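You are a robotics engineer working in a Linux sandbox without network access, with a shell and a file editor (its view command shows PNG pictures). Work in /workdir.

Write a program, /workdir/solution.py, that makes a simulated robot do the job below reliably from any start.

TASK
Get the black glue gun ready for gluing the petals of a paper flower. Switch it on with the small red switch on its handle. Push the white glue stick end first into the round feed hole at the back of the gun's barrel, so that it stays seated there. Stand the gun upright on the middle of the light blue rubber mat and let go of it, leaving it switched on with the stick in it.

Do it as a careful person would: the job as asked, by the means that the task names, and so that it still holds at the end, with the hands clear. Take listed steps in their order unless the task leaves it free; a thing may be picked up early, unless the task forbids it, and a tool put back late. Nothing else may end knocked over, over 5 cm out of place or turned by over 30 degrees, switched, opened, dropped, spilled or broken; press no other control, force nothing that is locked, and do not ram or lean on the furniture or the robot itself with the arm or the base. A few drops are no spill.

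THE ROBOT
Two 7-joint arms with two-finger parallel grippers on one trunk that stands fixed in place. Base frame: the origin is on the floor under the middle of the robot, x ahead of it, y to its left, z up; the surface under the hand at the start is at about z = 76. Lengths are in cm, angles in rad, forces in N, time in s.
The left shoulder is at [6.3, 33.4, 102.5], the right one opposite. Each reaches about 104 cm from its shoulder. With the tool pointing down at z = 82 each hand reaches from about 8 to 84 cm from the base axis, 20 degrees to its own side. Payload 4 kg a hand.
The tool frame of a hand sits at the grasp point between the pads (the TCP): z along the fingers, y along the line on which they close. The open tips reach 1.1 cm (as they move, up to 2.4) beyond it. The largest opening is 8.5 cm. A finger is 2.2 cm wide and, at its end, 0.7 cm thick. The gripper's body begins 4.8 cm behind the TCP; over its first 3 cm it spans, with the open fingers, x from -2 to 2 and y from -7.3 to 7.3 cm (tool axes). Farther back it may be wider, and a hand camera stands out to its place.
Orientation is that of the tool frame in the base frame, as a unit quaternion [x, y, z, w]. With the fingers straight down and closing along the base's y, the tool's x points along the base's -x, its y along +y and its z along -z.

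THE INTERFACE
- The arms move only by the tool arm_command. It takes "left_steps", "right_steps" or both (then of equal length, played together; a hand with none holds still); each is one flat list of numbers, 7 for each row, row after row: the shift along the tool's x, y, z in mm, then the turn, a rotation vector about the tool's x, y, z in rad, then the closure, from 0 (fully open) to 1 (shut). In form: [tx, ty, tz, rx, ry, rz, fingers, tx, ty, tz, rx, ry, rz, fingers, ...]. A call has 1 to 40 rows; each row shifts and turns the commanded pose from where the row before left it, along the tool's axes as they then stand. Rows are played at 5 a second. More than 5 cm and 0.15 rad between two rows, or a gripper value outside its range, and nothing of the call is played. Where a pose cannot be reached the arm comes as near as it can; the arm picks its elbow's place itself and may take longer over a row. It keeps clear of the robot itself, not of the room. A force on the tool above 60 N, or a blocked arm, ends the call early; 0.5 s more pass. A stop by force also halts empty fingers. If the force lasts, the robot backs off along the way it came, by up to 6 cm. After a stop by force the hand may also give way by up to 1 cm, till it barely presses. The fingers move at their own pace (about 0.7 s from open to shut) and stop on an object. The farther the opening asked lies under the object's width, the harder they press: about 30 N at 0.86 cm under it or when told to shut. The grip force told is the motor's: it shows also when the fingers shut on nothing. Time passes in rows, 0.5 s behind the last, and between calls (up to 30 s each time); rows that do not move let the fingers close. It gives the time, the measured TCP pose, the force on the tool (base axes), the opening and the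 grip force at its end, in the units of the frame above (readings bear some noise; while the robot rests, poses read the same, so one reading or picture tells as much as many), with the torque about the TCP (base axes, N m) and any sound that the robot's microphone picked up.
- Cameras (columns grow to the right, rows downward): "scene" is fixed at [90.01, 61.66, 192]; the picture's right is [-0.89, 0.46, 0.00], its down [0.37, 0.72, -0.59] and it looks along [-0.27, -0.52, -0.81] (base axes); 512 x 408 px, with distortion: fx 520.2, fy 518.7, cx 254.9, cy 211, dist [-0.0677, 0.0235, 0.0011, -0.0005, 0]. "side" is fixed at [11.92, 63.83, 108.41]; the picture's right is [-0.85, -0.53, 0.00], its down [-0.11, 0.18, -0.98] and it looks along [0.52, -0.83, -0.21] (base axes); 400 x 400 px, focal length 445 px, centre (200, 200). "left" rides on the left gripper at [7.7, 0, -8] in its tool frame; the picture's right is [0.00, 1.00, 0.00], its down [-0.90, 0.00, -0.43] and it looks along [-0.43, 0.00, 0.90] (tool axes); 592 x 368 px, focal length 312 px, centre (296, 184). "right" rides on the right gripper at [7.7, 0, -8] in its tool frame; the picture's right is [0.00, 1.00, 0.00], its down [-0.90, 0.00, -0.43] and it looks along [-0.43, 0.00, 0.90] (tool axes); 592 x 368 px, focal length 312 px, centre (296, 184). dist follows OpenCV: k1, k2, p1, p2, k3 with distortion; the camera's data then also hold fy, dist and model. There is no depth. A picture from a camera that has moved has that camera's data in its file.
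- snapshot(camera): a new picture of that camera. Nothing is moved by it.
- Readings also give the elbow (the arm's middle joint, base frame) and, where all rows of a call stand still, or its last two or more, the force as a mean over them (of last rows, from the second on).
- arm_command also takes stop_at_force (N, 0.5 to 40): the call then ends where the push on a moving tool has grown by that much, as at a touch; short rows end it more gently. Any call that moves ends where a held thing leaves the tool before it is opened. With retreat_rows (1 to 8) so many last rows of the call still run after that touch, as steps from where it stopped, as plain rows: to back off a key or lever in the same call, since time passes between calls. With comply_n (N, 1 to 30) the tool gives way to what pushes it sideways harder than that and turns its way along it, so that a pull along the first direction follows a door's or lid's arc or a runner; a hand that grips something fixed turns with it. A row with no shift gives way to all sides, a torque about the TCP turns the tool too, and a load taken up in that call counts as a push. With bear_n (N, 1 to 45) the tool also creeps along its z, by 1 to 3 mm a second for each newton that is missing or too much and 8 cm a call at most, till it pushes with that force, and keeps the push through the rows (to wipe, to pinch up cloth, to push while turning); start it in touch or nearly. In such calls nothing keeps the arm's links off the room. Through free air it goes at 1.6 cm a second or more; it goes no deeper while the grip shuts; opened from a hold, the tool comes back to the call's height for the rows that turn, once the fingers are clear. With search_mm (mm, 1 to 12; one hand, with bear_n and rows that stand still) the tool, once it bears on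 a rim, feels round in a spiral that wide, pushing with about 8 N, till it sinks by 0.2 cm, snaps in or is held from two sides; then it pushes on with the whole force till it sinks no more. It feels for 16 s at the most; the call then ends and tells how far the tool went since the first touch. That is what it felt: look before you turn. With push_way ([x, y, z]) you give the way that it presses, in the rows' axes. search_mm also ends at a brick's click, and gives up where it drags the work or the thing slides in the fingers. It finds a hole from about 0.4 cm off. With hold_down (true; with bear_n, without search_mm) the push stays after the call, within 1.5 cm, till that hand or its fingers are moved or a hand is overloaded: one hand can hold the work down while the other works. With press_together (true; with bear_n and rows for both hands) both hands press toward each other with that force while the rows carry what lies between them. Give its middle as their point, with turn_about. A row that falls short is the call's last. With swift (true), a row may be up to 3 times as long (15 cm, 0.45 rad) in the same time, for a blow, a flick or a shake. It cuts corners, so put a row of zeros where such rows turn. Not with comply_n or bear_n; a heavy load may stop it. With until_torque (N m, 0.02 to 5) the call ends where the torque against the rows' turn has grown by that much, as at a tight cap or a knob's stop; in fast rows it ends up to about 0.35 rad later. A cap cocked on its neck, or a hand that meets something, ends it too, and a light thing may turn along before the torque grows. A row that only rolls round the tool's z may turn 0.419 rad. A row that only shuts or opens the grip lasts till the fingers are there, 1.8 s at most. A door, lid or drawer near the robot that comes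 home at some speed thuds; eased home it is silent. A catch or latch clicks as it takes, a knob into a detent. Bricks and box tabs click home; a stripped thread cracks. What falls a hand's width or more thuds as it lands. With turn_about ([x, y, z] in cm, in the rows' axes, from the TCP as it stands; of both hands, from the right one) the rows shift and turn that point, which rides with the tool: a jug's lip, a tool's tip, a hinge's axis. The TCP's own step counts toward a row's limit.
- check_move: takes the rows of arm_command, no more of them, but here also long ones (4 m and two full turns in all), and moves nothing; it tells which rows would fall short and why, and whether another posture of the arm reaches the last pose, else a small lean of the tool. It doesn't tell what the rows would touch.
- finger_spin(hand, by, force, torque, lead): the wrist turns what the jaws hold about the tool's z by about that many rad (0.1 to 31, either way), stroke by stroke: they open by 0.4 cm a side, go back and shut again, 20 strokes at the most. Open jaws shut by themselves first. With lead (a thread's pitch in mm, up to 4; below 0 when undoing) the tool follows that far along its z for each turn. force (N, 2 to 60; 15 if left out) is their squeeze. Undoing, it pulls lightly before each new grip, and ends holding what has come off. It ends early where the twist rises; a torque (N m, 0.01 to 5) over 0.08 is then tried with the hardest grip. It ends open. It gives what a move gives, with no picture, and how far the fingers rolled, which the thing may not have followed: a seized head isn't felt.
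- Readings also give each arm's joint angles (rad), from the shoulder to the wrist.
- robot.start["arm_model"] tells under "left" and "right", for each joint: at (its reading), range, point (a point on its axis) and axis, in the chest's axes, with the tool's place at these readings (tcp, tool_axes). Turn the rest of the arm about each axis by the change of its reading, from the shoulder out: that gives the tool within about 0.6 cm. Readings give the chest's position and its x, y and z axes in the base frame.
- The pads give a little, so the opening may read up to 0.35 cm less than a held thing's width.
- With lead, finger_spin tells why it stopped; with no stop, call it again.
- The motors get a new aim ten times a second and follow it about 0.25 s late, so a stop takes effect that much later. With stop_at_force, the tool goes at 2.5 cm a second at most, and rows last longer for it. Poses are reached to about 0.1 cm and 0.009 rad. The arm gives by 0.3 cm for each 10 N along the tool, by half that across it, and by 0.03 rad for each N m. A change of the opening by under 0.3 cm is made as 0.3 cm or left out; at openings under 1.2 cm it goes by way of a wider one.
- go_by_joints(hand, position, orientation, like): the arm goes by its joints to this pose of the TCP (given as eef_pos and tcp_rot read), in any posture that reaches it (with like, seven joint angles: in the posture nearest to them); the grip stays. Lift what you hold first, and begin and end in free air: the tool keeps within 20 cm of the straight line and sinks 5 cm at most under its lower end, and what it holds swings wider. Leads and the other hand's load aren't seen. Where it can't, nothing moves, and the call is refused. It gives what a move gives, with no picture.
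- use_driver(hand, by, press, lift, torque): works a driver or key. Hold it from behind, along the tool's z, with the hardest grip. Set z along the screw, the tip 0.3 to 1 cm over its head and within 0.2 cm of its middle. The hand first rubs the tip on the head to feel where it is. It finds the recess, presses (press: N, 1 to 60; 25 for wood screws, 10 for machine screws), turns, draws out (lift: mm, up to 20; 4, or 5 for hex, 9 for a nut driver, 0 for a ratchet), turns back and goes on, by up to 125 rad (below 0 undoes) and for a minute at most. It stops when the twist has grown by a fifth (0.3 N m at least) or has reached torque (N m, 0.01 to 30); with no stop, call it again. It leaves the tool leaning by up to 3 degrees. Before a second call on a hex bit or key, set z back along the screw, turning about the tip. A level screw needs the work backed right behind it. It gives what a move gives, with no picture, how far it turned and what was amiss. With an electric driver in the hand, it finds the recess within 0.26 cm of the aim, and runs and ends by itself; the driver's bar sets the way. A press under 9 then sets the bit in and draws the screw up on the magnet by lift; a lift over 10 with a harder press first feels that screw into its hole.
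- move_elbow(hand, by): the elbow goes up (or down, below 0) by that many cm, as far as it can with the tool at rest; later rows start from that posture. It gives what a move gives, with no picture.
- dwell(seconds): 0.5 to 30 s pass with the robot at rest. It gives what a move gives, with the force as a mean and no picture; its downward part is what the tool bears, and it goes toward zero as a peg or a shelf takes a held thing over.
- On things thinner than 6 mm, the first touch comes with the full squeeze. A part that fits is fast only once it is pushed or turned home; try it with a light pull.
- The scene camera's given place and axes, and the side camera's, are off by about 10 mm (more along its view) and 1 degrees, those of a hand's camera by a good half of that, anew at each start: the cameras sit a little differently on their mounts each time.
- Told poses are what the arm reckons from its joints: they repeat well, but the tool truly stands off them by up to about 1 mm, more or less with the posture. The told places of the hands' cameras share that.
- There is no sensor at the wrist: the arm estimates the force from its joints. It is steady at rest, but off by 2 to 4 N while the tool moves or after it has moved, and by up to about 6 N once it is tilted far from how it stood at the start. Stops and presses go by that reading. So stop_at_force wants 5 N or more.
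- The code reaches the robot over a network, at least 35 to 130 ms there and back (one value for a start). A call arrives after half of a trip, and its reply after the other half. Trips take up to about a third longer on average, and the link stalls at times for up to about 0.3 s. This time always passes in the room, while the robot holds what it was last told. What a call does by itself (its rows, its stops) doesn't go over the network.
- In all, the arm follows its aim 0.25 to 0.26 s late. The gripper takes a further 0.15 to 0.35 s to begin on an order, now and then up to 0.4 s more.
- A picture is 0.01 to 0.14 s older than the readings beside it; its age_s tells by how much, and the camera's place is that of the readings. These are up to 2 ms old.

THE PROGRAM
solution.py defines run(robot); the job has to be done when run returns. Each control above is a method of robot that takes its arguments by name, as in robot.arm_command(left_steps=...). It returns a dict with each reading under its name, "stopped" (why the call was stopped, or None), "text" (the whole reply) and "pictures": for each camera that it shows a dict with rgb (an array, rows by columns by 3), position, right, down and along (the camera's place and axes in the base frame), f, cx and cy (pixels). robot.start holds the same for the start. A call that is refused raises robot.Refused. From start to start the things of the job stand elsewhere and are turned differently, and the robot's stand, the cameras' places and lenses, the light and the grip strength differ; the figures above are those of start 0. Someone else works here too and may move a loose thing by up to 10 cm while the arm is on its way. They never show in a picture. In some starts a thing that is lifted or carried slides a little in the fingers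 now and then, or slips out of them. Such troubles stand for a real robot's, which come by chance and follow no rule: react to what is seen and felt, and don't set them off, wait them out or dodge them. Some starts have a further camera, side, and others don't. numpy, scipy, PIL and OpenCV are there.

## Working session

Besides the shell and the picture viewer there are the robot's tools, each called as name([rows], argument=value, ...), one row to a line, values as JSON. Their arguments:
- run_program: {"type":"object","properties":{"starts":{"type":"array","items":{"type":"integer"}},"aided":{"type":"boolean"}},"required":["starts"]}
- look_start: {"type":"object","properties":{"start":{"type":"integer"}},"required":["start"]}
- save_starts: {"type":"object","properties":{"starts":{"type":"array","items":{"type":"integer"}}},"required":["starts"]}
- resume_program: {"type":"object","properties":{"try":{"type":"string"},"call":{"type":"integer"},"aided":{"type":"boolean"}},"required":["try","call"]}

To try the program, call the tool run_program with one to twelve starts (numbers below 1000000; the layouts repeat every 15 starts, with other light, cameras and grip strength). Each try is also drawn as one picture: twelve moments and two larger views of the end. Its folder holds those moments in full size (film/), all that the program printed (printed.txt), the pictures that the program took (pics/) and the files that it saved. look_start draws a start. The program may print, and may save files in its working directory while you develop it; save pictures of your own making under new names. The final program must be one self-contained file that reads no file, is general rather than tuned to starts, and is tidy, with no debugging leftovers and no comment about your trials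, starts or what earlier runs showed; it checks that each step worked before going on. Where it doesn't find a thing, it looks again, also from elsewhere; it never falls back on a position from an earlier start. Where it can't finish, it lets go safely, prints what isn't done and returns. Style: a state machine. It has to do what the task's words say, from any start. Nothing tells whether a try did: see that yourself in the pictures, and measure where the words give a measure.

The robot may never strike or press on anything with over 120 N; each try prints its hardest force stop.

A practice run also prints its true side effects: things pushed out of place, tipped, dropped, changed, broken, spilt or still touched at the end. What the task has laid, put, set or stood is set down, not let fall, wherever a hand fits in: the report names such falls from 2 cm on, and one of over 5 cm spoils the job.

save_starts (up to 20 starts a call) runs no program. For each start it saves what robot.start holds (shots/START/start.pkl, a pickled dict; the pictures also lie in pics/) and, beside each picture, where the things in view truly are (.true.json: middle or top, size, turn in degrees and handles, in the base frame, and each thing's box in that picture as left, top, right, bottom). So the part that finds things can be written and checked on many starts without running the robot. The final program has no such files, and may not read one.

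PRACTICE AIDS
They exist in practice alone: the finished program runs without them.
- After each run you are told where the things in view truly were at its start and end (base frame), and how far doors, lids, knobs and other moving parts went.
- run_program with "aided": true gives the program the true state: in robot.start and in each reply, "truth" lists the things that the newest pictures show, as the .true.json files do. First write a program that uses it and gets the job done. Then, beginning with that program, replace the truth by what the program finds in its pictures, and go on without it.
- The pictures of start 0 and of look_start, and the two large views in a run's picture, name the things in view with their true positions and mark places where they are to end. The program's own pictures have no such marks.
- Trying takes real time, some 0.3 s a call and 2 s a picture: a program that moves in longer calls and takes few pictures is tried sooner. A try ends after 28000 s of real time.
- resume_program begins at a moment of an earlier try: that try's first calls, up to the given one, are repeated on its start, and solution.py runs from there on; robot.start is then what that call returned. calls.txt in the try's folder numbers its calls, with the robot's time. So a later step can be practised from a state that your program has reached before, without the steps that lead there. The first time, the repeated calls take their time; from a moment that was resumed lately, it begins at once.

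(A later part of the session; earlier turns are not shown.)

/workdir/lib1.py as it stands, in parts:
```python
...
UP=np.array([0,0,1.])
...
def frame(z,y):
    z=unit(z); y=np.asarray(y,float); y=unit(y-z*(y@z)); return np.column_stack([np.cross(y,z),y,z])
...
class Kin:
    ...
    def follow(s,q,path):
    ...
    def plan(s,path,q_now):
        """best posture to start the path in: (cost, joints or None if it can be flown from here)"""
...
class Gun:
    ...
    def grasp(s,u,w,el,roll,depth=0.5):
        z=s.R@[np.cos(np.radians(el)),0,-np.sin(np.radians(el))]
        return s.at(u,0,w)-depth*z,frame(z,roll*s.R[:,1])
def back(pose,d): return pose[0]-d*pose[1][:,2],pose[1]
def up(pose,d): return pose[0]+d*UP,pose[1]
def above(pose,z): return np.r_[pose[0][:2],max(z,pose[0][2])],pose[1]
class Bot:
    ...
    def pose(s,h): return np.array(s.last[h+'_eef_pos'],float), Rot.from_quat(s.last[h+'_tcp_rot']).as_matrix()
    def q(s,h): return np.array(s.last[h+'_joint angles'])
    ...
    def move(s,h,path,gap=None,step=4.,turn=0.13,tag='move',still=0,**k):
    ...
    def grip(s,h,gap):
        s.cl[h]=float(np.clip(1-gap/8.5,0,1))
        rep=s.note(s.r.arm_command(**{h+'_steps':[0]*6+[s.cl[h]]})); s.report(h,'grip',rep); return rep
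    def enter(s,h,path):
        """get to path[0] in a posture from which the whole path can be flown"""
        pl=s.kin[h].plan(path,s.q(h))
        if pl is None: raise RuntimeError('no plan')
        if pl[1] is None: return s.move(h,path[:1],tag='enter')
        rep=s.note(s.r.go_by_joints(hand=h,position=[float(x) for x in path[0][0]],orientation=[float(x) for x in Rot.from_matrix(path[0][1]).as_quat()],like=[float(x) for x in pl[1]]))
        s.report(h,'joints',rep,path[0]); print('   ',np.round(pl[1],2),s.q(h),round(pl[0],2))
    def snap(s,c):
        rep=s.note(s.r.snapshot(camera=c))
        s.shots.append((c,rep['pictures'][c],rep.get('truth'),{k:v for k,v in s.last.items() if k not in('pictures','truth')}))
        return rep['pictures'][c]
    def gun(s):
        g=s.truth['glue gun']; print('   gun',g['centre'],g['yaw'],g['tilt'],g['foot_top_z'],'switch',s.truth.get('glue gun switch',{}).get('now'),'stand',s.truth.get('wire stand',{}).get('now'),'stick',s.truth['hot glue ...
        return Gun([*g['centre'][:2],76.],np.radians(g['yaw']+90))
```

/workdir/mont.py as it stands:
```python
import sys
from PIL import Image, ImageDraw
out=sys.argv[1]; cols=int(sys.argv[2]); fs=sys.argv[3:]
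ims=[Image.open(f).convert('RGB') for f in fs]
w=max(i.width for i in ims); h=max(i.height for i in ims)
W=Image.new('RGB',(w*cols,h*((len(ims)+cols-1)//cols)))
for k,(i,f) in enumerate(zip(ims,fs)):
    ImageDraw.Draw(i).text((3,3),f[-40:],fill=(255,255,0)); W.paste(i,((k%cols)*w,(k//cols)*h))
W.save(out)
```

```bash
cd /workdir; D=$(ls -d runs/* | tail -1); cat $D/printed.txt | sed "s/'name': 'hot glue stick', //; s/'size'.*10.0\],//"; python3 mont.py v/a.png 3 $(ls $D/pics/*.png | grep -v 000_ | tail -9)
```

```text
   gun [50.1, -11.8, 82.1] -1.0 1 [75.9, 88.2] switch None stand 7.5 stick {'centre': [50.0, -13.0, 88.1],  'yaw': -3.0, 'tilt': 47, 'foot_top_z': [84.4, 91.9]} seat [50.2, -9.3, 84.8]
95.2 right unload [ 50.   -13.14  91.07]  F [-0.9, -1.2, -0.1] gap 1.08 29.4 
95.2 left unload [50.25 -5.64 82.05]  F [-2.3, 4.9, 0.9] gap 3.08 30.4 
97.0 right lift [ 50.02 -13.12  92.23]  F [-1.1, -0.9, 1.5] gap 1.08 30.0 
97.0 left lift [50.2  -5.72 83.12]  F [-2.2, 2.0, -3.7] gap 3.08 30.4 
   gun [50.1, -12.0, 83.1] -1.0 1 [77.0, 89.3] switch None stand 4.6 stick {'centre': [50.0, -13.1, 89.3],  'yaw': -3.0, 'tilt': 48, 'foot_top_z': [85.6, 93.1]} seat [50.1, -9.5, 85.9]
98.9 right push [ 50.03 -13.    92.17]  F [-0.6, -3.2, 2.5] gap 1.08 29.8 
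98.9 left push [50.24 -5.56 83.05]  F [-2.5, 3.4, -5.9] gap 3.08 30.3 
   gun [50.1, -11.9, 83.0] -1.0 1 [76.8, 89.2] switch None stand 4.6 stick {'centre': [50.0, -13.0, 89.3],  'yaw': -3.0, 'tilt': 48, 'foot_top_z': [85.5, 93.0]} seat [50.2, -9.3, 85.8]
100.8 right push [ 50.08 -12.86  92.02]  F [-1.9, -4.6, 5.0] gap 1.08 30.0 
100.8 left push [50.27 -5.44 82.88]  F [-2.4, 5.2, -7.1] gap 3.08 29.3 
   gun [50.2, -11.7, 82.9] -1.0 1 [76.7, 89.1] switch None stand 4.6 stick {'centre': [50.1, -12.8, 89.1],  'yaw': -3.0, 'tilt': 47, 'foot_top_z': [85.3, 92.9]} seat [50.2, -9.2, 85.6]
102.6 right push [ 50.11 -12.74  91.89]  F [-1.1, -5.4, 6.2] gap 1.08 28.9 
102.6 left push [50.3  -5.35 82.79]  F [-1.5, 6.6, -8.1] gap 3.08 30.0 
   gun [50.2, -11.6, 82.7] -1.0 1 [76.5, 89.0] switch None stand 4.6 stick {'centre': [50.1, -12.7, 89.0],  'yaw': -3.0, 'tilt': 47, 'foot_top_z': [85.2, 92.8]} seat [50.3, -9.1, 85.5]
104.5 right push [ 50.12 -12.63  91.74]  F [-1.1, -7.3, 8.5] gap 1.08 29.2 
104.5 left push [50.32 -5.21 82.64]  F [-0.7, 7.5, -9.5] gap 3.08 29.6 
   gun [50.2, -11.5, 82.6] -1.0 1 [76.3, 88.9] switch None stand 4.6 stick {'centre': [50.1, -12.6, 88.8],  'yaw': -3.0, 'tilt': 47, 'foot_top_z': [85.1, 92.6]} seat [50.3, -9.0, 85.4]
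106.4 right push [ 50.14 -12.49  91.65]  F [-3.8, -8.8, 8.5] gap 1.08 29.5 
106.4 left push [50.33 -5.09 82.54]  F [-0.4, 9.0, -10.8] gap 3.08 30.0 
   gun [50.3, -11.4, 82.5] 0.0 2 [76.2, 88.8] switch None stand 4.6 stick {'centre': [50.1, -12.5, 88.7],  'yaw': -3.0, 'tilt': 47, 'foot_top_z': [84.9, 92.5]} seat [50.3, -8.9, 85.3]
108.2 right push [ 50.19 -12.37  91.5 ]  F [-4.5, -11.0, 11.3] gap 1.08 30.0 
108.2 left push [50.35 -4.99 82.45]  F [-0.3, 10.4, -12.3] gap 3.08 29.8 
   gun [50.3, -11.3, 82.4] 0.0 2 [76.0, 88.7] switch None stand 4.6 stick {'centre': [50.2, -12.3, 88.6],  'yaw': -3.0, 'tilt': 47, 'foot_top_z': [84.8, 92.4]} seat [50.3, -8.8, 85.1]
110.1 right push [ 50.25 -12.2   91.37]  F [-3.6, -13.8, 14.6] gap 1.08 29.4 
110.1 left push [50.37 -4.84 82.28]  F [-0.5, 11.7, -14.2] gap 3.08 29.9 
   gun [50.3, -11.1, 82.2] 0.0 1 [75.9, 88.5] switch None stand 4.6 stick {'centre': [50.2, -12.2, 88.5],  'yaw': -3.0, 'tilt': 47, 'foot_top_z': [84.7, 92.3]} seat [50.4, -8.6, 85.0]
111.9 right push [ 50.25 -12.14  91.24]  F [-3.4, -14.7, 15.6] gap 1.08 29.9 
111.9 left push [50.39 -4.77 82.19]  F [-0.9, 13.2, -15.0] gap 3.08 29.3 
   gun [50.3, -11.0, 82.2] 0.0 1 [75.9, 88.4] switch None stand 4.6 stick {'centre': [50.2, -12.1, 88.4],  'yaw': -3.0, 'tilt': 47, 'foot_top_z': [84.6, 92.2]} seat [50.4, -8.5, 84.9]
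113.8 right unload [ 50.02 -13.07  92.14]  F [-0.1, -3.0, 3.3] gap 1.08 30.0 
113.8 left unload [50.22 -5.6  83.08]  F [-2.6, 3.5, -6.0] gap 3.08 29.3 
115.0 right grip [ 49.98 -12.95  92.09]  F [-1.0, 0.5, -1.3] gap 3.48 0.0 
115.9 right move [ 50.01 -11.58  97.91] err [ 0.04 -0.02 -0.02] 0.003 F [0.3, -1.2, -0.5] gap 3.48 0.0 
   gun [50.1, -12.0, 83.2] -1.0 1 [77.0, 89.3] switch None stand 4.6 stick {'centre': [50.0, -13.4, 89.2],  'yaw': -1.0, 'tilt': 52, 'foot_top_z': [85.7, 92.7]} seat [50.1, -9.5, 85.9]
118.1 right move [ 44.94 -34.96 105.11] err [-0.06  0.04  0.11] 0.000 F [-0.2, -0.7, 0.1] gap 3.48 0.1 
122.0 left move [53.51 25.46 84.11] err [-0.14  0.03 -0.07] 0.004 F [-1.6, 0.1, -3.0] gap 3.08 29.9 
   gun [56.2, 19.8, 84.2] 26.0 0 [78.1, 90.2] switch None stand 4.6 stick {'centre': [56.7, 18.5, 90.2],  'yaw': 25.0, 'tilt': 52, 'foot_top_z': [86.7, 93.7]} seat [55.1, 22.1, 86.9]
124.6 left move [53.57 25.39 82.22] err [-0.08 -0.04  0.54] 0.007 F [-0.2, -0.5, -1.3] gap 3.08 29.9 stopped in row 9 (left hand): the force on the tool changed by as much as was asked; the commanded pose now lies on the row's line, as far along as the tool got stopped in row 9 (left hand): the force on the tool changed by as much as was asked; the commanded pose now lies on the row's line, as far along as the tool got
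   gun [56.3, 19.7, 82.3] 26.0 0 [76.3, 88.3] switch None stand 3.2 stick {'centre': [56.7, 18.5, 88.3],  'yaw': 25.0, 'tilt': 51, 'foot_top_z': [84.8, 91.8]} seat [55.1, 22.0, 85.0]
125.8 left grip [53.66 25.44 82.22]  F [-0.9, 0.4, 0.0] gap 6.0 0.0 
127.7 left move [ 51.37  30.08 102.07] err [-0.06 -0.03  0.07] 0.005 F [-0.6, -0.2, 0.2] gap 6.0 0.1 
   gun [56.1, 19.8, 82.1] 23.0 0 [76.1, 88.1] switch None stand 3.0 stick {'centre': [56.4, 18.5, 88.1],  'yaw': 21.0, 'tilt': 51, 'foot_top_z': [84.6, 91.7]} seat [55.1, 22.1, 84.8]
```

View /workdir/v/a.png

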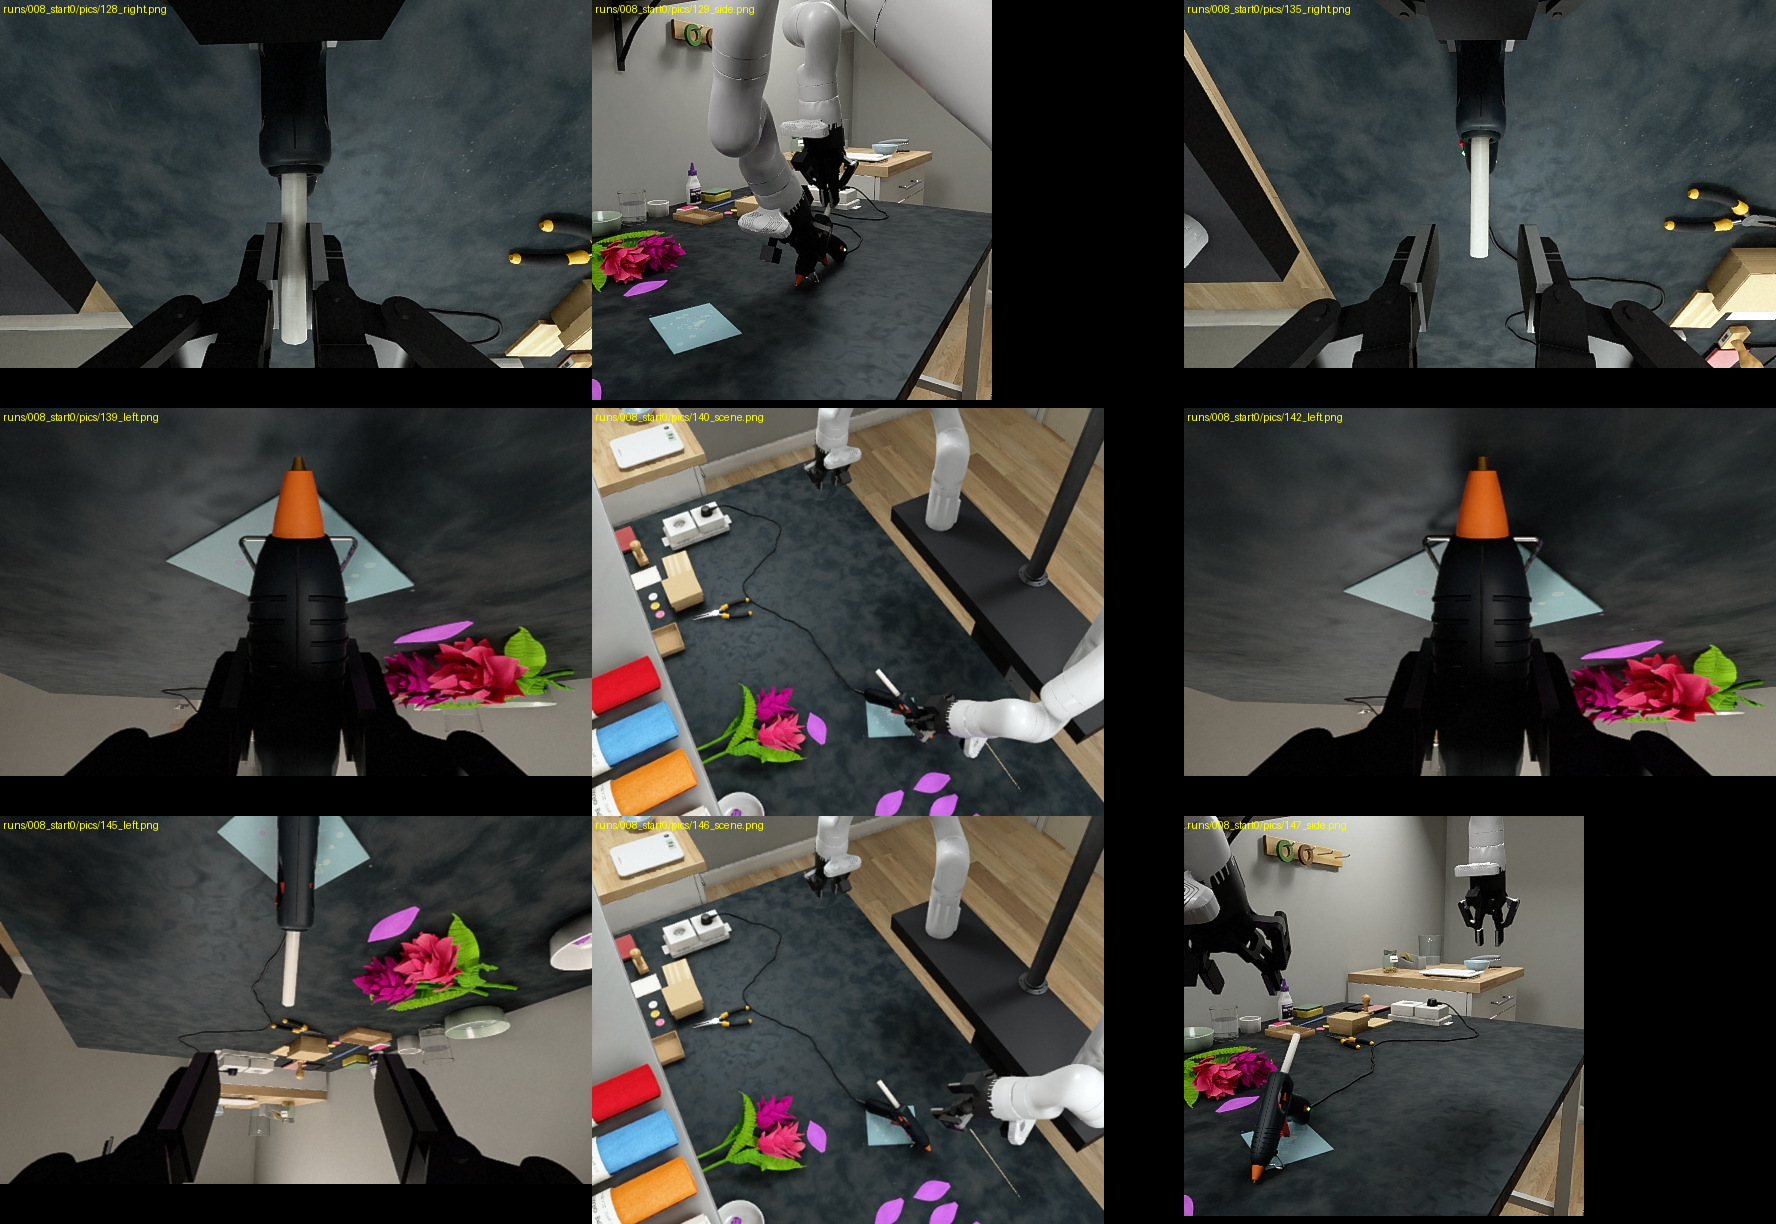

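```bash
cd /workdir
cat > ex7.py <<'E'
def seg_dist(a,b,c,d):
    t=np.linspace(0,1,12)[:,None]; A=a+(b-a)*t; B=c+(d-c)*t
    return np.linalg.norm(A[:,None,:2]-B[None,:,:2],axis=-1).min()
def carry_path(g,W,grasp,dphi,lift):
    out=[]; n=max(2,int(abs(dphi)/0.3)+1)
    for k in range(n+1):
        t=k/n; gk=Gun(g.o+(W.o-g.o)*t+lift*UP,g.phi+dphi*t); out.append(gk.grasp(*grasp))
    return out
PARK={'left':[38,36,108.],'right':[38,-42,108.]}
def run(robot):
    b=Bot(robot); g=b.gun()
    def park(h): b.move(h,[(np.array(PARK[h]),b.pose(h)[1])],tag='park')
    c=np.array(b.truth['hot glue stick']['centre']); m=np.array(b.truth['silicone drip mat']['centre']); ey=np.array([0,1.,0])
    cands=[]
    for x in range(44,68,2):
        for y in range(-22,0,2):
            W=Gun([x,y,76],np.pi/2); A,B=W.at(-11,0,0),W.at(11,0,0)
            if x<min(c[0],m[0])-16 or seg_dist(A,B,c-9*ey,c+5*ey)<11 or seg_dist(A,B,m,m)<13: continue
            cands.append((abs(x-56)+0.5*abs(y+10),W))
    W=min(cands,key=lambda k:k[0])[1]; print('W',W.o)
    dphi=(W.phi-g.phi+np.radians(150))%(2*np.pi)-np.radians(150)
    opts=[]
    for h in ('right','left'):
        for u,w,els in ((-1.7,5.15,(70,60,50,40)),(5.9,5.7,(110,125,140))):
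            for el in els:
                for roll in (1,-1):
                    gr=(u,w,el,roll); G=g.grasp(*gr); E=W.grasp(*gr)
                    path=[above(back(G,7),98),back(G,7),G]+carry_path(g,W,gr,dphi,1.7)+[E,back(E,7)]
                    pl=b.kin[h].plan(path,b.q(h))
                    if pl: opts.append((pl[0]+abs(el-(60 if u<0 else 125))/50+(h=='left')*0.5+(roll==1)*0.3,h,gr,path))
    print([(round(o[0],2),o[1],o[2][2:]) for o in opts])
    _,h,gr,path=min(opts,key=lambda o:o[0]); print(h,gr)
    park('left' if h=='right' else 'right')
    b.enter(h,path); b.move(h,path[1:2],gap=6.5); b.snap(h); g2=b.gun()
    if np.linalg.norm(g2.o-g.o)>0.5: print('GUN MOVED'); return
    b.move(h,path[2:3],step=2); b.grip(h,0)
    b.move(h,path[3:4],step=1)
    r=b.move(h,path[4:-2],step=2,turn=0.08,tag='carry'); b.snap(h); b.gun()
    if r['stopped']: print('SLIP GUN'); b.snap('scene'); b.gun(); return
    b.move(h,[up(path[-2],-0.1)],step=0.5); b.grip(h,6.5); b.move(h,[path[-1],above(path[-1],100)]); b.snap('scene'); b.snap(h); g=b.gun()
    if h=='left': park(h)
    h='right'; a=-1.45
    G=g.grasp(-4.05+0.866*a,3.7+0.5*a,60,-1,1.2); path=[above(back(G,8),100),back(G,8),G]
    b.enter(h,path); b.move(h,path[1:2],gap=5); b.move(h,[G],step=2); b.grip(h,3.0); b.grip(h,5); b.move(h,[path[1]]); b.snap(h); b.move(h,[path[0]]); b.snap('scene'); g=b.gun()
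    GL=g.grasp(5.9,5.7,130,-1); pathL=[above(back(GL,16),100),back(GL,8),GL]
    b.enter('left',[(pathL[0][0]+[0,14,0],GL[1])]+pathL)
    c=np.array(b.truth['hot glue stick']['centre']); d=np.array([0,1.,0]); tilt=np.radians(30)
    if b.truth['hot glue stick']['yaw']!=0: print('STICK TURNED'); return
    z=-UP*np.cos(tilt)+d*np.sin(tilt); R=frame(z,np.cross(z,d))
    G=(np.r_[(c-1.85*d)[:2],76.08]-R@[-1.1,0,2.4],R); path=[above(back(G,8),100),back(G,8),G]
    b.enter(h,path); b.move(h,path[1:2],gap=3.5); b.snap(h); b.gun()
    if np.linalg.norm(c-b.truth['hot glue stick']['centre'])>0.3: print('STICK MOVED'); return
    b.move(h,[up(G,0.6)],step=2); b.move(h,[G],step=0.3); b.grip(h,0); b.snap(h); b.gun(); c=np.array(b.truth['hot glue stick']['centre'])
    p,R=b.pose(h); tip=R.T@(np.r_[c[:2],76.55]+5*d-p); ax=R.T@d
    el=np.radians(43.5); A=g.R@[np.cos(el),0,-np.sin(el)]; seat=np.array(b.truth["glue gun's feed hole"]['top'])
    Ri=frame(A,-g.R[:,1])@frame(ax,[0,1,0]).T
    def at(k): return seat-k*A-Ri@tip,Ri
    r=b.move(h,[up(G,18),at(10)],step=3,tag='lift stick'); b.snap(h); b.gun()
    if r['stopped']: print('SLIP STICK'); b.snap('scene'); b.gun(); return
    b.move('left',pathL[:2],gap=6.5); b.move('left',[GL],step=2); b.grip('left',0); b.snap('left'); g=b.gun(); seat=np.array(b.truth["glue gun's feed hole"]['top'])
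    b.move(h,[at(4)],step=2); b.move(h,[at(4)]); b.snap(h); b.gun()
    r=b.move(h,[at(-0.6)],step=0.3,stop_at_force=6,tag='insert'); print('   k',np.dot(at(0)[0]-b.pose(h)[0],A).round(2))
    b.grip(h,3.5); b.move(h,[up(b.pose(h),5)]); b.snap(h); b.gun(); park(h)
    b.snap('scene'); m=b.truth['silicone drip mat']; hs=[(m['yaw']+k)%360 for k in (50.2,129.8,230.2,309.8)]
    M=Gun([*m['centre'][:2],76.2],np.radians(min(hs,key=lambda a:abs(a-85)))); gr=(5.9,5.7,130,-1)
    cp=carry_path(g,M,gr,M.phi-g.phi,1.7); print('mat',m['centre'],np.degrees(M.phi),b.kin['left'].follow(b.q('left'),cp))
    b.move('left',cp[:1],step=1); r=b.move('left',cp[1:],step=2,turn=0.08,tag='carry'); b.snap('left'); b.gun()
    if r['stopped']: print('SLIP GUN 2'); b.snap('scene'); b.gun(); return
    b.move('left',[up(M.grasp(*gr),-0.15)],step=0.4); b.grip('left',6.5); b.move('left',[back(b.pose('left'),8),above(back(b.pose('left'),8),102)]); b.snap('left'); b.snap('scene'); b.gun(); print('mat',b.truth['silicone drip mat'])
    print('DONE')
_run=run
def run(robot):
    import io,contextlib
    buf=io.StringIO()
    try:
        with contextlib.redirect_stdout(buf): _run(robot)
    finally:
        open('log.txt','w').write(buf.getvalue()); print(buf.getvalue().strip().split('\n')[-1][:100])
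E
cat lib1.py ex7.py > solution.py
```

```text
(no output)
```

run_program(starts=[6,8,9,11], aided=true)

```text
start 6: the program ran to its end; ended at 42 s after 25 calls; force stops 0; side effects: none; picture: runs/009_start6/film.png
truly, at the start (base frame, cm): glue gun switch middle [96.0, -16.4, 79.7], turned to -12.0 degrees (shut -12.0, open 12.0); hot glue stick middle [75.0, -8.0, 76.5], turned 0.0 degrees; glue gun's feed hole top [90.0, -13.2, 84.8], turned 76.0 degrees; glue gun middle [92.5, -13.9, 82.1], turned 76.0 degrees; silicone drip mat middle [70.7, 8.8, 76.1], turned -91.0 degrees
truly, at the end (base frame, cm): hot glue stick middle [54.8, -9.5, 76.5], turned 16.0 degrees; glue gun's feed hole top [56.2, -7.2, 84.5], turned 0.0 degrees; glue gun middle [56.2, -9.9, 81.9], turned 0.0 degrees; silicone drip mat middle [70.7, 8.8, 76.1], turned -91.0 degrees; glue gun trigger middle [56.2, -8.2, 79.2], turned to -0.0 degrees (shut 0.0, open 18.0); wire stand middle [56.3, -4.1, 76.5], turned to 44.4 degrees (shut 0.0, open 95.0); bamboo skewer middle [55.0, 40.0, 76.1], turned -90.0 degrees; glue gun cord middle [62.8, -39.5, 76.8]; crepe petal middle [71.7, 38.2, 76.1], its own corners [[69.1, 37.0, 76.2], [73.1, 36.1, 76.2], [73.7, 39.7, 76.2], [69.6, 40.2, 76.1]], 100% lying open; crepe petal middle [72.8, 44.2, 76.2], its own corners [[70.8, 42.2, 76.2], [74.8, 42.8, 76.1], [74.1, 46.2, 76.1], [70.2, 45.3, 76.2]], 100% lying open; crepe petal middle [82.9, 37.8, 76.2], its own corners [[81.0, 35.7, 76.2], [85.0, 36.5, 76.1], [84.1, 39.9, 76.1], [80.2, 38.7, 76.2]], 100% lying open; crepe petal middle [88.7, 13.6, 76.1], its own corners [[87.4, 16.1, 76.2], [86.8, 12.1, 76.2], [90.3, 11.7, 76.2], [90.5, 15.8, 76.2]], 100%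 lying open; crepe petal middle [70.4, 51.2, 76.1], its own corners [[69.1, 48.7, 76.2], [72.7, 50.4, 76.2], [71.0, 53.5, 76.2], [67.6, 51.5, 76.2]], 100% lying open; crepe petal middle [84.2, 44.4, 76.1], its own corners [[81.5, 43.6, 76.2], [85.3, 42.1, 76.2], [86.4, 45.6, 76.2], [82.4, 46.6, 76.2]], 100% lying open
truly, parts that move: glue gun switch turns from -12 (shut) to 12 (open) degrees: -12 at the start, -12 to 12 on the way, 12 at the end; glue gun trigger turns from 0 (shut) to 18 (open) degrees: -0 at the start, -0 to -0 on the way, -0 at the end; pliers handle turns from 0 (shut) to 24 (open) degrees: 12 at the start, 12 to 12 on the way, 12 at the end; wire stand turns from 0 (shut) to 95 (open) degrees: 0.3 at the start, 0.1 to 44.4 on the way, 44.4 at the end
STICK TURNED

start 8: the program ran to its end; ended at 86 s after 55 calls; force stops 0; side effects: glue stick was not pressed home; picture: runs/009_start8/film.png
truly, at the start (base frame, cm): hot glue stick middle [55.0, -3.0, 76.5], turned 0.0 degrees; glue gun's feed hole top [71.0, -12.3, 84.8], turned 91.0 degrees; glue gun middle [73.6, -12.2, 82.1], turned 91.0 degrees; silicone drip mat middle [55.8, 18.4, 76.1], turned -57.0 degrees; glue gun cord middle [65.7, -35.5, 76.8]; wire stand middle [66.6, -12.4, 76.6], turned to 0.9 degrees (shut 0.0, open 95.0); crepe petal middle [68.7, 18.6, 76.1], its own corners [[67.4, 21.1, 76.2], [66.8, 17.1, 76.2], [70.3, 16.7, 76.2], [70.5, 20.8, 76.2]], 100% lying open; glue gun trigger middle [71.8, -12.3, 79.5], turned to -0.0 degrees (shut 0.0, open 18.0); long-nose pliers middle [76.8, -26.0, 76.7], turned -4.0 degrees; pliers handle middle [74.5, -22.6, 76.7], turned to 12.0 degrees (shut 0.0, open 24.0); crepe petal middle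 [51.7, 43.2, 76.1], its own corners [[49.1, 42.0, 76.2], [53.1, 41.1, 76.2], [53.7, 44.7, 76.2], [49.6, 45.2, 76.1]], 100% lying open
truly, at the end (base frame, cm): hot glue stick middle [58.7, -18.8, 76.5], turned -138.0 degrees; glue gun's feed hole top [56.6, 20.8, 84.9], turned -17.0 degrees; glue gun middle [55.8, 18.3, 82.2], turned -17.0 degrees; silicone drip mat middle [55.7, 18.2, 76.1], turned -56.0 degrees; glue gun trigger middle [56.3, 19.9, 79.6], turned to -0.0 degrees (shut 0.0, open 18.0); crepe petal middle [62.9, 42.8, 76.2], its own corners [[61.0, 40.7, 76.2], [65.0, 41.5, 76.1], [64.1, 44.9, 76.1], [60.3, 43.7, 76.2]], 100% lying open; crepe petal middle [68.7, 18.6, 76.1], its own corners [[67.4, 21.1, 76.2], [66.8, 17.1, 76.2], [70.3, 16.7, 76.2], [70.5, 20.8, 76.2]], 100% lying open; crepe petal middle [51.7, 43.2, 76.1], its own corners [[49.1, 42.0, 76.2], [53.1, 41.1, 76.2], [53.7, 44.7, 76.2], [49.6, 45.2, 76.1]], 100% lying open; pink paper flower middle [87.5, 13.9, 79.2], turned -90.0 degrees; crepe petal middle [64.2, 49.4, 76.1], its own corners [[61.5, 48.6, 76.2], [65.3, 47.2, 76.2], [66.4, 50.6, 76.2], [62.4, 51.6, 76.2]], 100% lying open; crepe petal middle [52.8, 49.2, 76.2], its own corners [[50.8, 47.2, 76.2], [54.8, 47.8, 76.1], [54.1, 51.2, 76.1], [50.2, 50.3, 76.2]], 100% lying open; paper bud middle [73.4, 52.6, 76.7], turned -88.0 degrees; paper bud middle [77.6, 53.1, 76.7], turned -91.0 degrees; magenta paper flower middle [85.6, 7.6, 79.3], turned -90.0 degrees; crepe petal middle [61.3, 55.6, 76.1], its own corners [[59.1, 53.8, 76.2], [63.2, 53.9, 76.2], [62.8, 57.5, 76.2], [58.8, 57.0, 76.1]], 100% lying open; glue gun cord middle [51.1, -26.0, 76.8]
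truly, parts that move: wire stand turns from 0 (shut) to 95 (open) degrees: 0.9 at the start, 0 to 3 on the way, 2.6 at the end; glue gun trigger turns from 0 (shut) to 18 (open) degrees: -0 at the start, -0 to -0 on the way, -0 at the end; pliers handle turns from 0 (shut) to 24 (open) degrees: 12 at the start, 12 to 12 on the way, 12 at the end; glue gun switch turns from -12 (shut) to 12 (open) degrees: -12 at the start, -12 to -12 on the way, -12 at the end
DONE

start 9: the program crashed; ended at 0 s after 0 calls; force stops 0; side effects: none; picture: runs/009_start9/film.png
truly, at the start (base frame, cm): hot glue stick middle [70.0, 2.0, 76.5], turned 0.0 degrees; glue gun's feed hole top [76.7, -2.9, 84.8], turned -170.0 degrees; glue gun middle [76.2, -0.4, 82.1], turned -170.0 degrees; silicone drip mat middle [73.3, 18.3, 76.1], turned 156.0 degrees; glue gun cord middle [70.4, -22.0, 76.8]; glue gun trigger middle [76.5, -2.1, 79.5], turned to -0.0 degrees (shut 0.0, open 18.0)
truly, at the end (base frame, cm): hot glue stick middle [70.0, 2.0, 76.5], turned 0.0 degrees; glue gun's feed hole top [76.7, -2.9, 84.8], turned -170.0 degrees; glue gun middle [76.2, -0.4, 82.1], turned -170.0 degrees; silicone drip mat middle [73.3, 18.3, 76.1], turned 156.0 degrees; glue gun cord middle [70.4, -22.0, 76.8]; glue gun trigger middle [76.5, -2.1, 79.5], turned to -0.0 degrees (shut 0.0, open 18.0)
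truly, parts that move: glue gun trigger turns from 0 (shut) to 18 (open) degrees: -0 at the start, -0 to -0 on the way, -0 at the end
[]
Traceback (most recent call last):
  File "solution.py", line 198, in run
    with contextlib.redirect_stdout(buf): _run(robot)
                                          ~~~~^^^^^^^
  File "solution.py", line 154, in run
    _,h,gr,path=min(opts,key=lambda o:o[0]); print(h,gr)
                ~~~^^^^^^^^^^^^^^^^^^^^^^^^
ValueError: min() iterable argument is empty

start 11: the program ran to its end; ended at 88 s after 54 calls; force stops 0; side effects: none; picture: runs/009_start11/film.png
truly, at the start (base frame, cm): hot glue stick middle [70.0, 2.0, 76.5], turned 0.0 degrees; glue gun's feed hole top [93.1, -1.9, 84.8], turned -88.0 degrees; glue gun middle [90.5, -2.0, 82.1], turned -88.0 degrees; silicone drip mat middle [73.0, 23.1, 76.1], turned -114.0 degrees
truly, at the end (base frame, cm): hot glue stick middle [73.6, 22.0, 88.1], turned 27.0 degrees; glue gun's feed hole top [71.9, 25.4, 84.8], turned 26.0 degrees; glue gun middle [73.0, 23.1, 82.1], turned 26.0 degrees; silicone drip mat middle [73.0, 23.1, 76.1], turned -114.0 degrees; glue gun trigger middle [72.3, 24.6, 79.5], turned to -0.0 degrees (shut 0.0, open 18.0); wire stand middle [69.9, 29.4, 76.6], turned to 0.3 degrees (shut 0.0, open 95.0); crepe petal middle [66.7, 48.2, 76.1], its own corners [[64.1, 47.0, 76.2], [68.1, 46.1, 76.2], [68.7, 49.7, 76.2], [64.6, 50.2, 76.1]], 100% lying open; crepe petal middle [77.9, 47.8, 76.2], its own corners [[76.0, 45.7, 76.2], [80.0, 46.5, 76.1], [79.1, 49.9, 76.1], [75.3, 48.7, 76.2]], 100% lying open; crepe petal middle [83.7, 23.6, 76.1], its own corners [[82.4, 26.1, 76.2], [81.8, 22.1, 76.2],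 [85.3, 21.7, 76.2], [85.5, 25.8, 76.2]], 100% lying open; crepe petal middle [67.8, 54.2, 76.2], its own corners [[65.8, 52.2, 76.2], [69.8, 52.8, 76.1], [69.1, 56.2, 76.1], [65.2, 55.3, 76.2]], 100% lying open; bamboo skewer middle [50.0, 50.0, 76.1], turned -90.0 degrees; pink paper flower middle [102.5, 18.9, 79.2], turned -90.0 degrees; magenta paper flower middle [100.6, 12.6, 79.3], turned -90.0 degrees
truly, parts that move: glue gun trigger turns from 0 (shut) to 18 (open) degrees: -0 at the start, -0 to -0 on the way, -0 at the end; pliers handle turns from 0 (shut) to 24 (open) degrees: 12 at the start, 12 to 12 on the way, 12 at the end; glue gun switch turns from -12 (shut) to 12 (open) degrees: -12 at the start, -12 to 12 on the way, 12 at the end; wire stand turns from 0 (shut) to 95 (open) degrees: 1.1 at the start, 0.3 to 1.8 on the way, 0.3 at the end
DONE
```

```bash
cd /workdir; cat > lg.sh <<'E'
sed "s/'name': 'hot glue stick', //; s/'size'.*10.0\],//; s/; the commanded pose.*//; s/'foot_top_z': //; s/'//g" $1/log.txt | cut -c1-${2:-190}
E
sh lg.sh runs/009_start6 | sed -n '2,16p'; echo; sh lg.sh runs/009_start8 | sed -n '2,48p' | grep -v -E 'right move|left move'; python3 mont.py v/a.png 3 runs/009_start6/pics/*scene.png runs/009_start8/pics/*scene.png runs/009_start8/pics/0[1-9]*right.png
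```

```text
W [ 56. -10.  76.]
[(np.float64(3.67), right, (125, 1)), (np.float64(3.33), right, (125, -1)), (np.float64(2.26), left, (140, 1)), (np.float64(1.54), left, (140, -1))]
left (5.9, 5.7, 140, -1)
2.9 right park [ 37.96 -42.05 108.07] err [-0.04 -0.05  0.07] 0.004 F [2.0, -0.2, 1.9] gap 8.53 0.1 
5.9 left enter [ 81.12 -11.22  97.99] err [-0.08 -0.14 -0.01] 0.003 F [-1.6, -0.6, -0.1] gap 8.53 0.0 
7.1 left move [ 81.42 -11.    86.9 ] err [0.22 0.08 0.38] 0.006 F [1.6, -0.1, 0.8] gap 6.52 0.0 
   gun [92.5, -13.9, 82.1] 76.0 0 [76.0, 88.2] switch -12.0 stand 0.3 stick {centre: [75.0, -8.0, 76.5],  yaw: 0.0, tilt: 90, [76.0, 77.0]} seat [90.0, -13.2, 84.8]
8.6 left move [ 86.27 -12.33  81.72] err [-0.13  0.05 -0.3 ] 0.003 F [-0.2, 0.3, -0.2] gap 6.52 0.1 
10.4 left grip [ 86.24 -12.35  81.68]  F [0.9, -0.1, -2.2] gap 3.08 44.7 
11.6 left move [ 86.45 -12.4   83.97] err [ 0.05 -0.02  0.25] 0.003 F [-1.0, 1.6, 1.9] gap 3.08 24.0 
16.3 left carry [56.04 -3.63 83.66] err [ 0.04  0.09 -0.06] 0.014 F [2.2, 1.4, 0.4] gap 3.08 44.8 
   gun [56.1, -9.9, 81.9] 0.0 1 [75.7, 88.0] switch -12.0 stand 43.8 stick {centre: [55.0, -9.5, 76.5],  yaw: 16.0, tilt: 90, [75.8, 77.3]} seat [56.1, -7.3, 84.6]
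17.8 left move [56.09 -3.66 83.62] err [0.09 0.06 1.7 ] 0.012 F [-2.8, 9.1, 28.5] gap 3.08 44.8 
20.1 left grip [56.04 -3.67 83.62]  F [0.4, -0.3, -1.6] gap 6.52 0.0 
22.0 left move [56.04  1.16 98.33] err [ 0.04 -0.49 -1.67] 0.032 F [-0.1, -0.9, -1.4] gap 6.52 0.1 

W [ 66. -10.  76.]
[(np.float64(2.5), left, (110, 1)), (np.float64(2.36), left, (110, -1)), (np.float64(1.84), left, (125, 1)), (np.float64(1.71), left, (125, -1)), (np.float64(2.15), left, (140, 1)), (np.floa
left (5.9, 5.7, 125, -1)
2.8 right park [ 37.99 -42.   107.98] err [-0.01  0.   -0.02] 0.003 F [1.4, 0.8, -0.2] gap 8.51 0.0 
16.4 left joints [ 63.41 -12.43  98.04] err [ 0.01 -0.05  0.04] 0.004 F [2.1, 0.4, -0.7] gap 8.51 0.0 
    [ 0.62  0.87 -0.55  1.03 -2.11 -1.13 -1.32] [ 0.632  0.862 -0.531  1.025 -2.131 -1.126 -1.312] 1.21
   gun [73.6, -12.2, 82.1] 91.0 1 [75.9, 88.2] switch None stand 0.9 stick {centre: [55.0, -3.0, 76.5],  yaw: 0.0, tilt: 90, [76.0, 77.0]} seat [71.0, -12.3, 84.8]
20.5 left grip [ 67.47 -12.35  82.14]  F [1.2, 0.5, -0.7] gap 3.04 41.6 
26.9 left carry [65.99 -3.87 83.83] err [-0.01 -0.06  0.02] 0.012 F [1.8, 0.5, -3.2] gap 3.04 42.3 
   gun [66.1, -9.9, 83.7] 0.0 1 [77.5, 89.9] switch None stand 0.8 stick {centre: [55.0, -3.0, 76.5],  yaw: 0.0, tilt: 90, [76.0, 77.0]} seat [66.0, -7.3, 86.5]
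29.7 left grip [66.06 -3.79 82.01]  F [0.0, -1.2, -1.1] gap 6.5 0.0 
   gun [66.1, -9.7, 82.4] 0.0 2 [76.0, 88.8] switch None stand 0.0 stick {centre: [55.0, -3.0, 76.5],  yaw: 0.0, tilt: 90, [76.0, 77.0]} seat [66.1, -7.0, 85.0]
35.2 left park [ 38.16  36.07 107.99] err [ 0.16  0.07 -0.01] 0.000 F [1.5, 0.3, -0.8] gap 6.5 0.1 
39.1 right enter [ 66.13 -19.53 100.07] err [0.03 0.08 0.07] 0.005 F [-0.2, 1.5, -0.8] gap 8.51 0.0 
44.0 right grip [ 66.03 -15.61  79.93]  F [-1.5, 1.6, 1.1] gap 3.04 0.8 
45.1 right grip [ 66.03 -15.61  79.92]  F [-2.0, 1.5, 1.1] gap 5.05 0.1 
   gun [66.1, -9.6, 82.4] 0.0 2 [76.0, 88.8] switch -12.0 stand -0.0 stick {centre: [55.0, -3.0, 76.5],  yaw: 0.0, tilt: 90, [76.0, 77.0]} seat [66.1, -6.9, 85.0]
51.2 left enter [ 66.    20.97 100.08] err [-0.1   0.06  0.08] 0.005 F [2.4, -0.1, -0.8] gap 6.5 0.1 
52.5 right enter [ 54.99  -9.1  100.03] err [-0.01 -0.    0.03] 0.010 F [-1.2, 1.9, 0.1] gap 5.05 0.0 
   gun [66.1, -9.6, 82.4] 0.0 2 [76.0, 88.8] switch -12.0 stand -0.0 stick {centre: [55.0, -3.0, 76.5],  yaw: 0.0, tilt: 90, [76.0, 77.0]} seat [66.1, -6.9, 85.0]
57.8 right grip [55.03 -5.13 78.73]  F [-1.3, 1.9, -0.5] gap 1.06 42.1 
   gun [66.1, -9.6, 82.4] 0.0 2 [76.0, 88.8] switch -12.0 stand -0.0 stick {centre: [55.1, -3.0, 76.6],  yaw: 1.0, tilt: 90, [76.0, 77.1]} seat [66.1, -6.9, 85.0]
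61.0 right lift stick [ 66.06 -17.78  98.32] err [ 0.01  0.04 -0.05] 0.004 F [-0.8, 0.2, -1.7] gap 1.06 41.6 
   gun [66.1, -9.6, 82.4] 0.0 2 [76.0, 88.8] switch -12.0 stand -0.0 stick {centre: [66.1, -17.8, 95.2],  yaw: 2.0, tilt: 46, [91.4, 99.1]} seat [66.1, -6.9, 85.0]
65.9 left grip [66.1  -3.36 82.02]  F [2.2, 1.3, -1.0] gap 3.04 41.3 
   gun [66.1, -9.6, 82.4] 0.0 2 [76.0, 88.8] switch -12.0 stand -0.0 stick {centre: [66.1, -17.8, 95.2],  yaw: 2.0, tilt: 46, [91.4, 99.1]} seat [66.1, -6.9, 85.0]
   gun [66.1, -9.6, 82.4] 0.0 2 [76.0, 88.8] switch -12.0 stand -0.0 stick {centre: [66.0, -13.4, 91.2],  yaw: 2.0, tilt: 46, [87.4, 95.0]} seat [66.1, -6.9, 85.0]
70.0 right insert [ 66.08 -12.55  93.37] err [ 0.03 -2.41  2.29] 0.004 F [1.7, -0.5, 0.9] gap 1.06 41.2 stopped in row 7 (right hand): the force on the tool changed by as much as was asked
   k 2.73
71.1 right grip [ 66.08 -12.54  93.38]  F [-0.1, 0.7, 0.0] gap 3.57 0.1 
```

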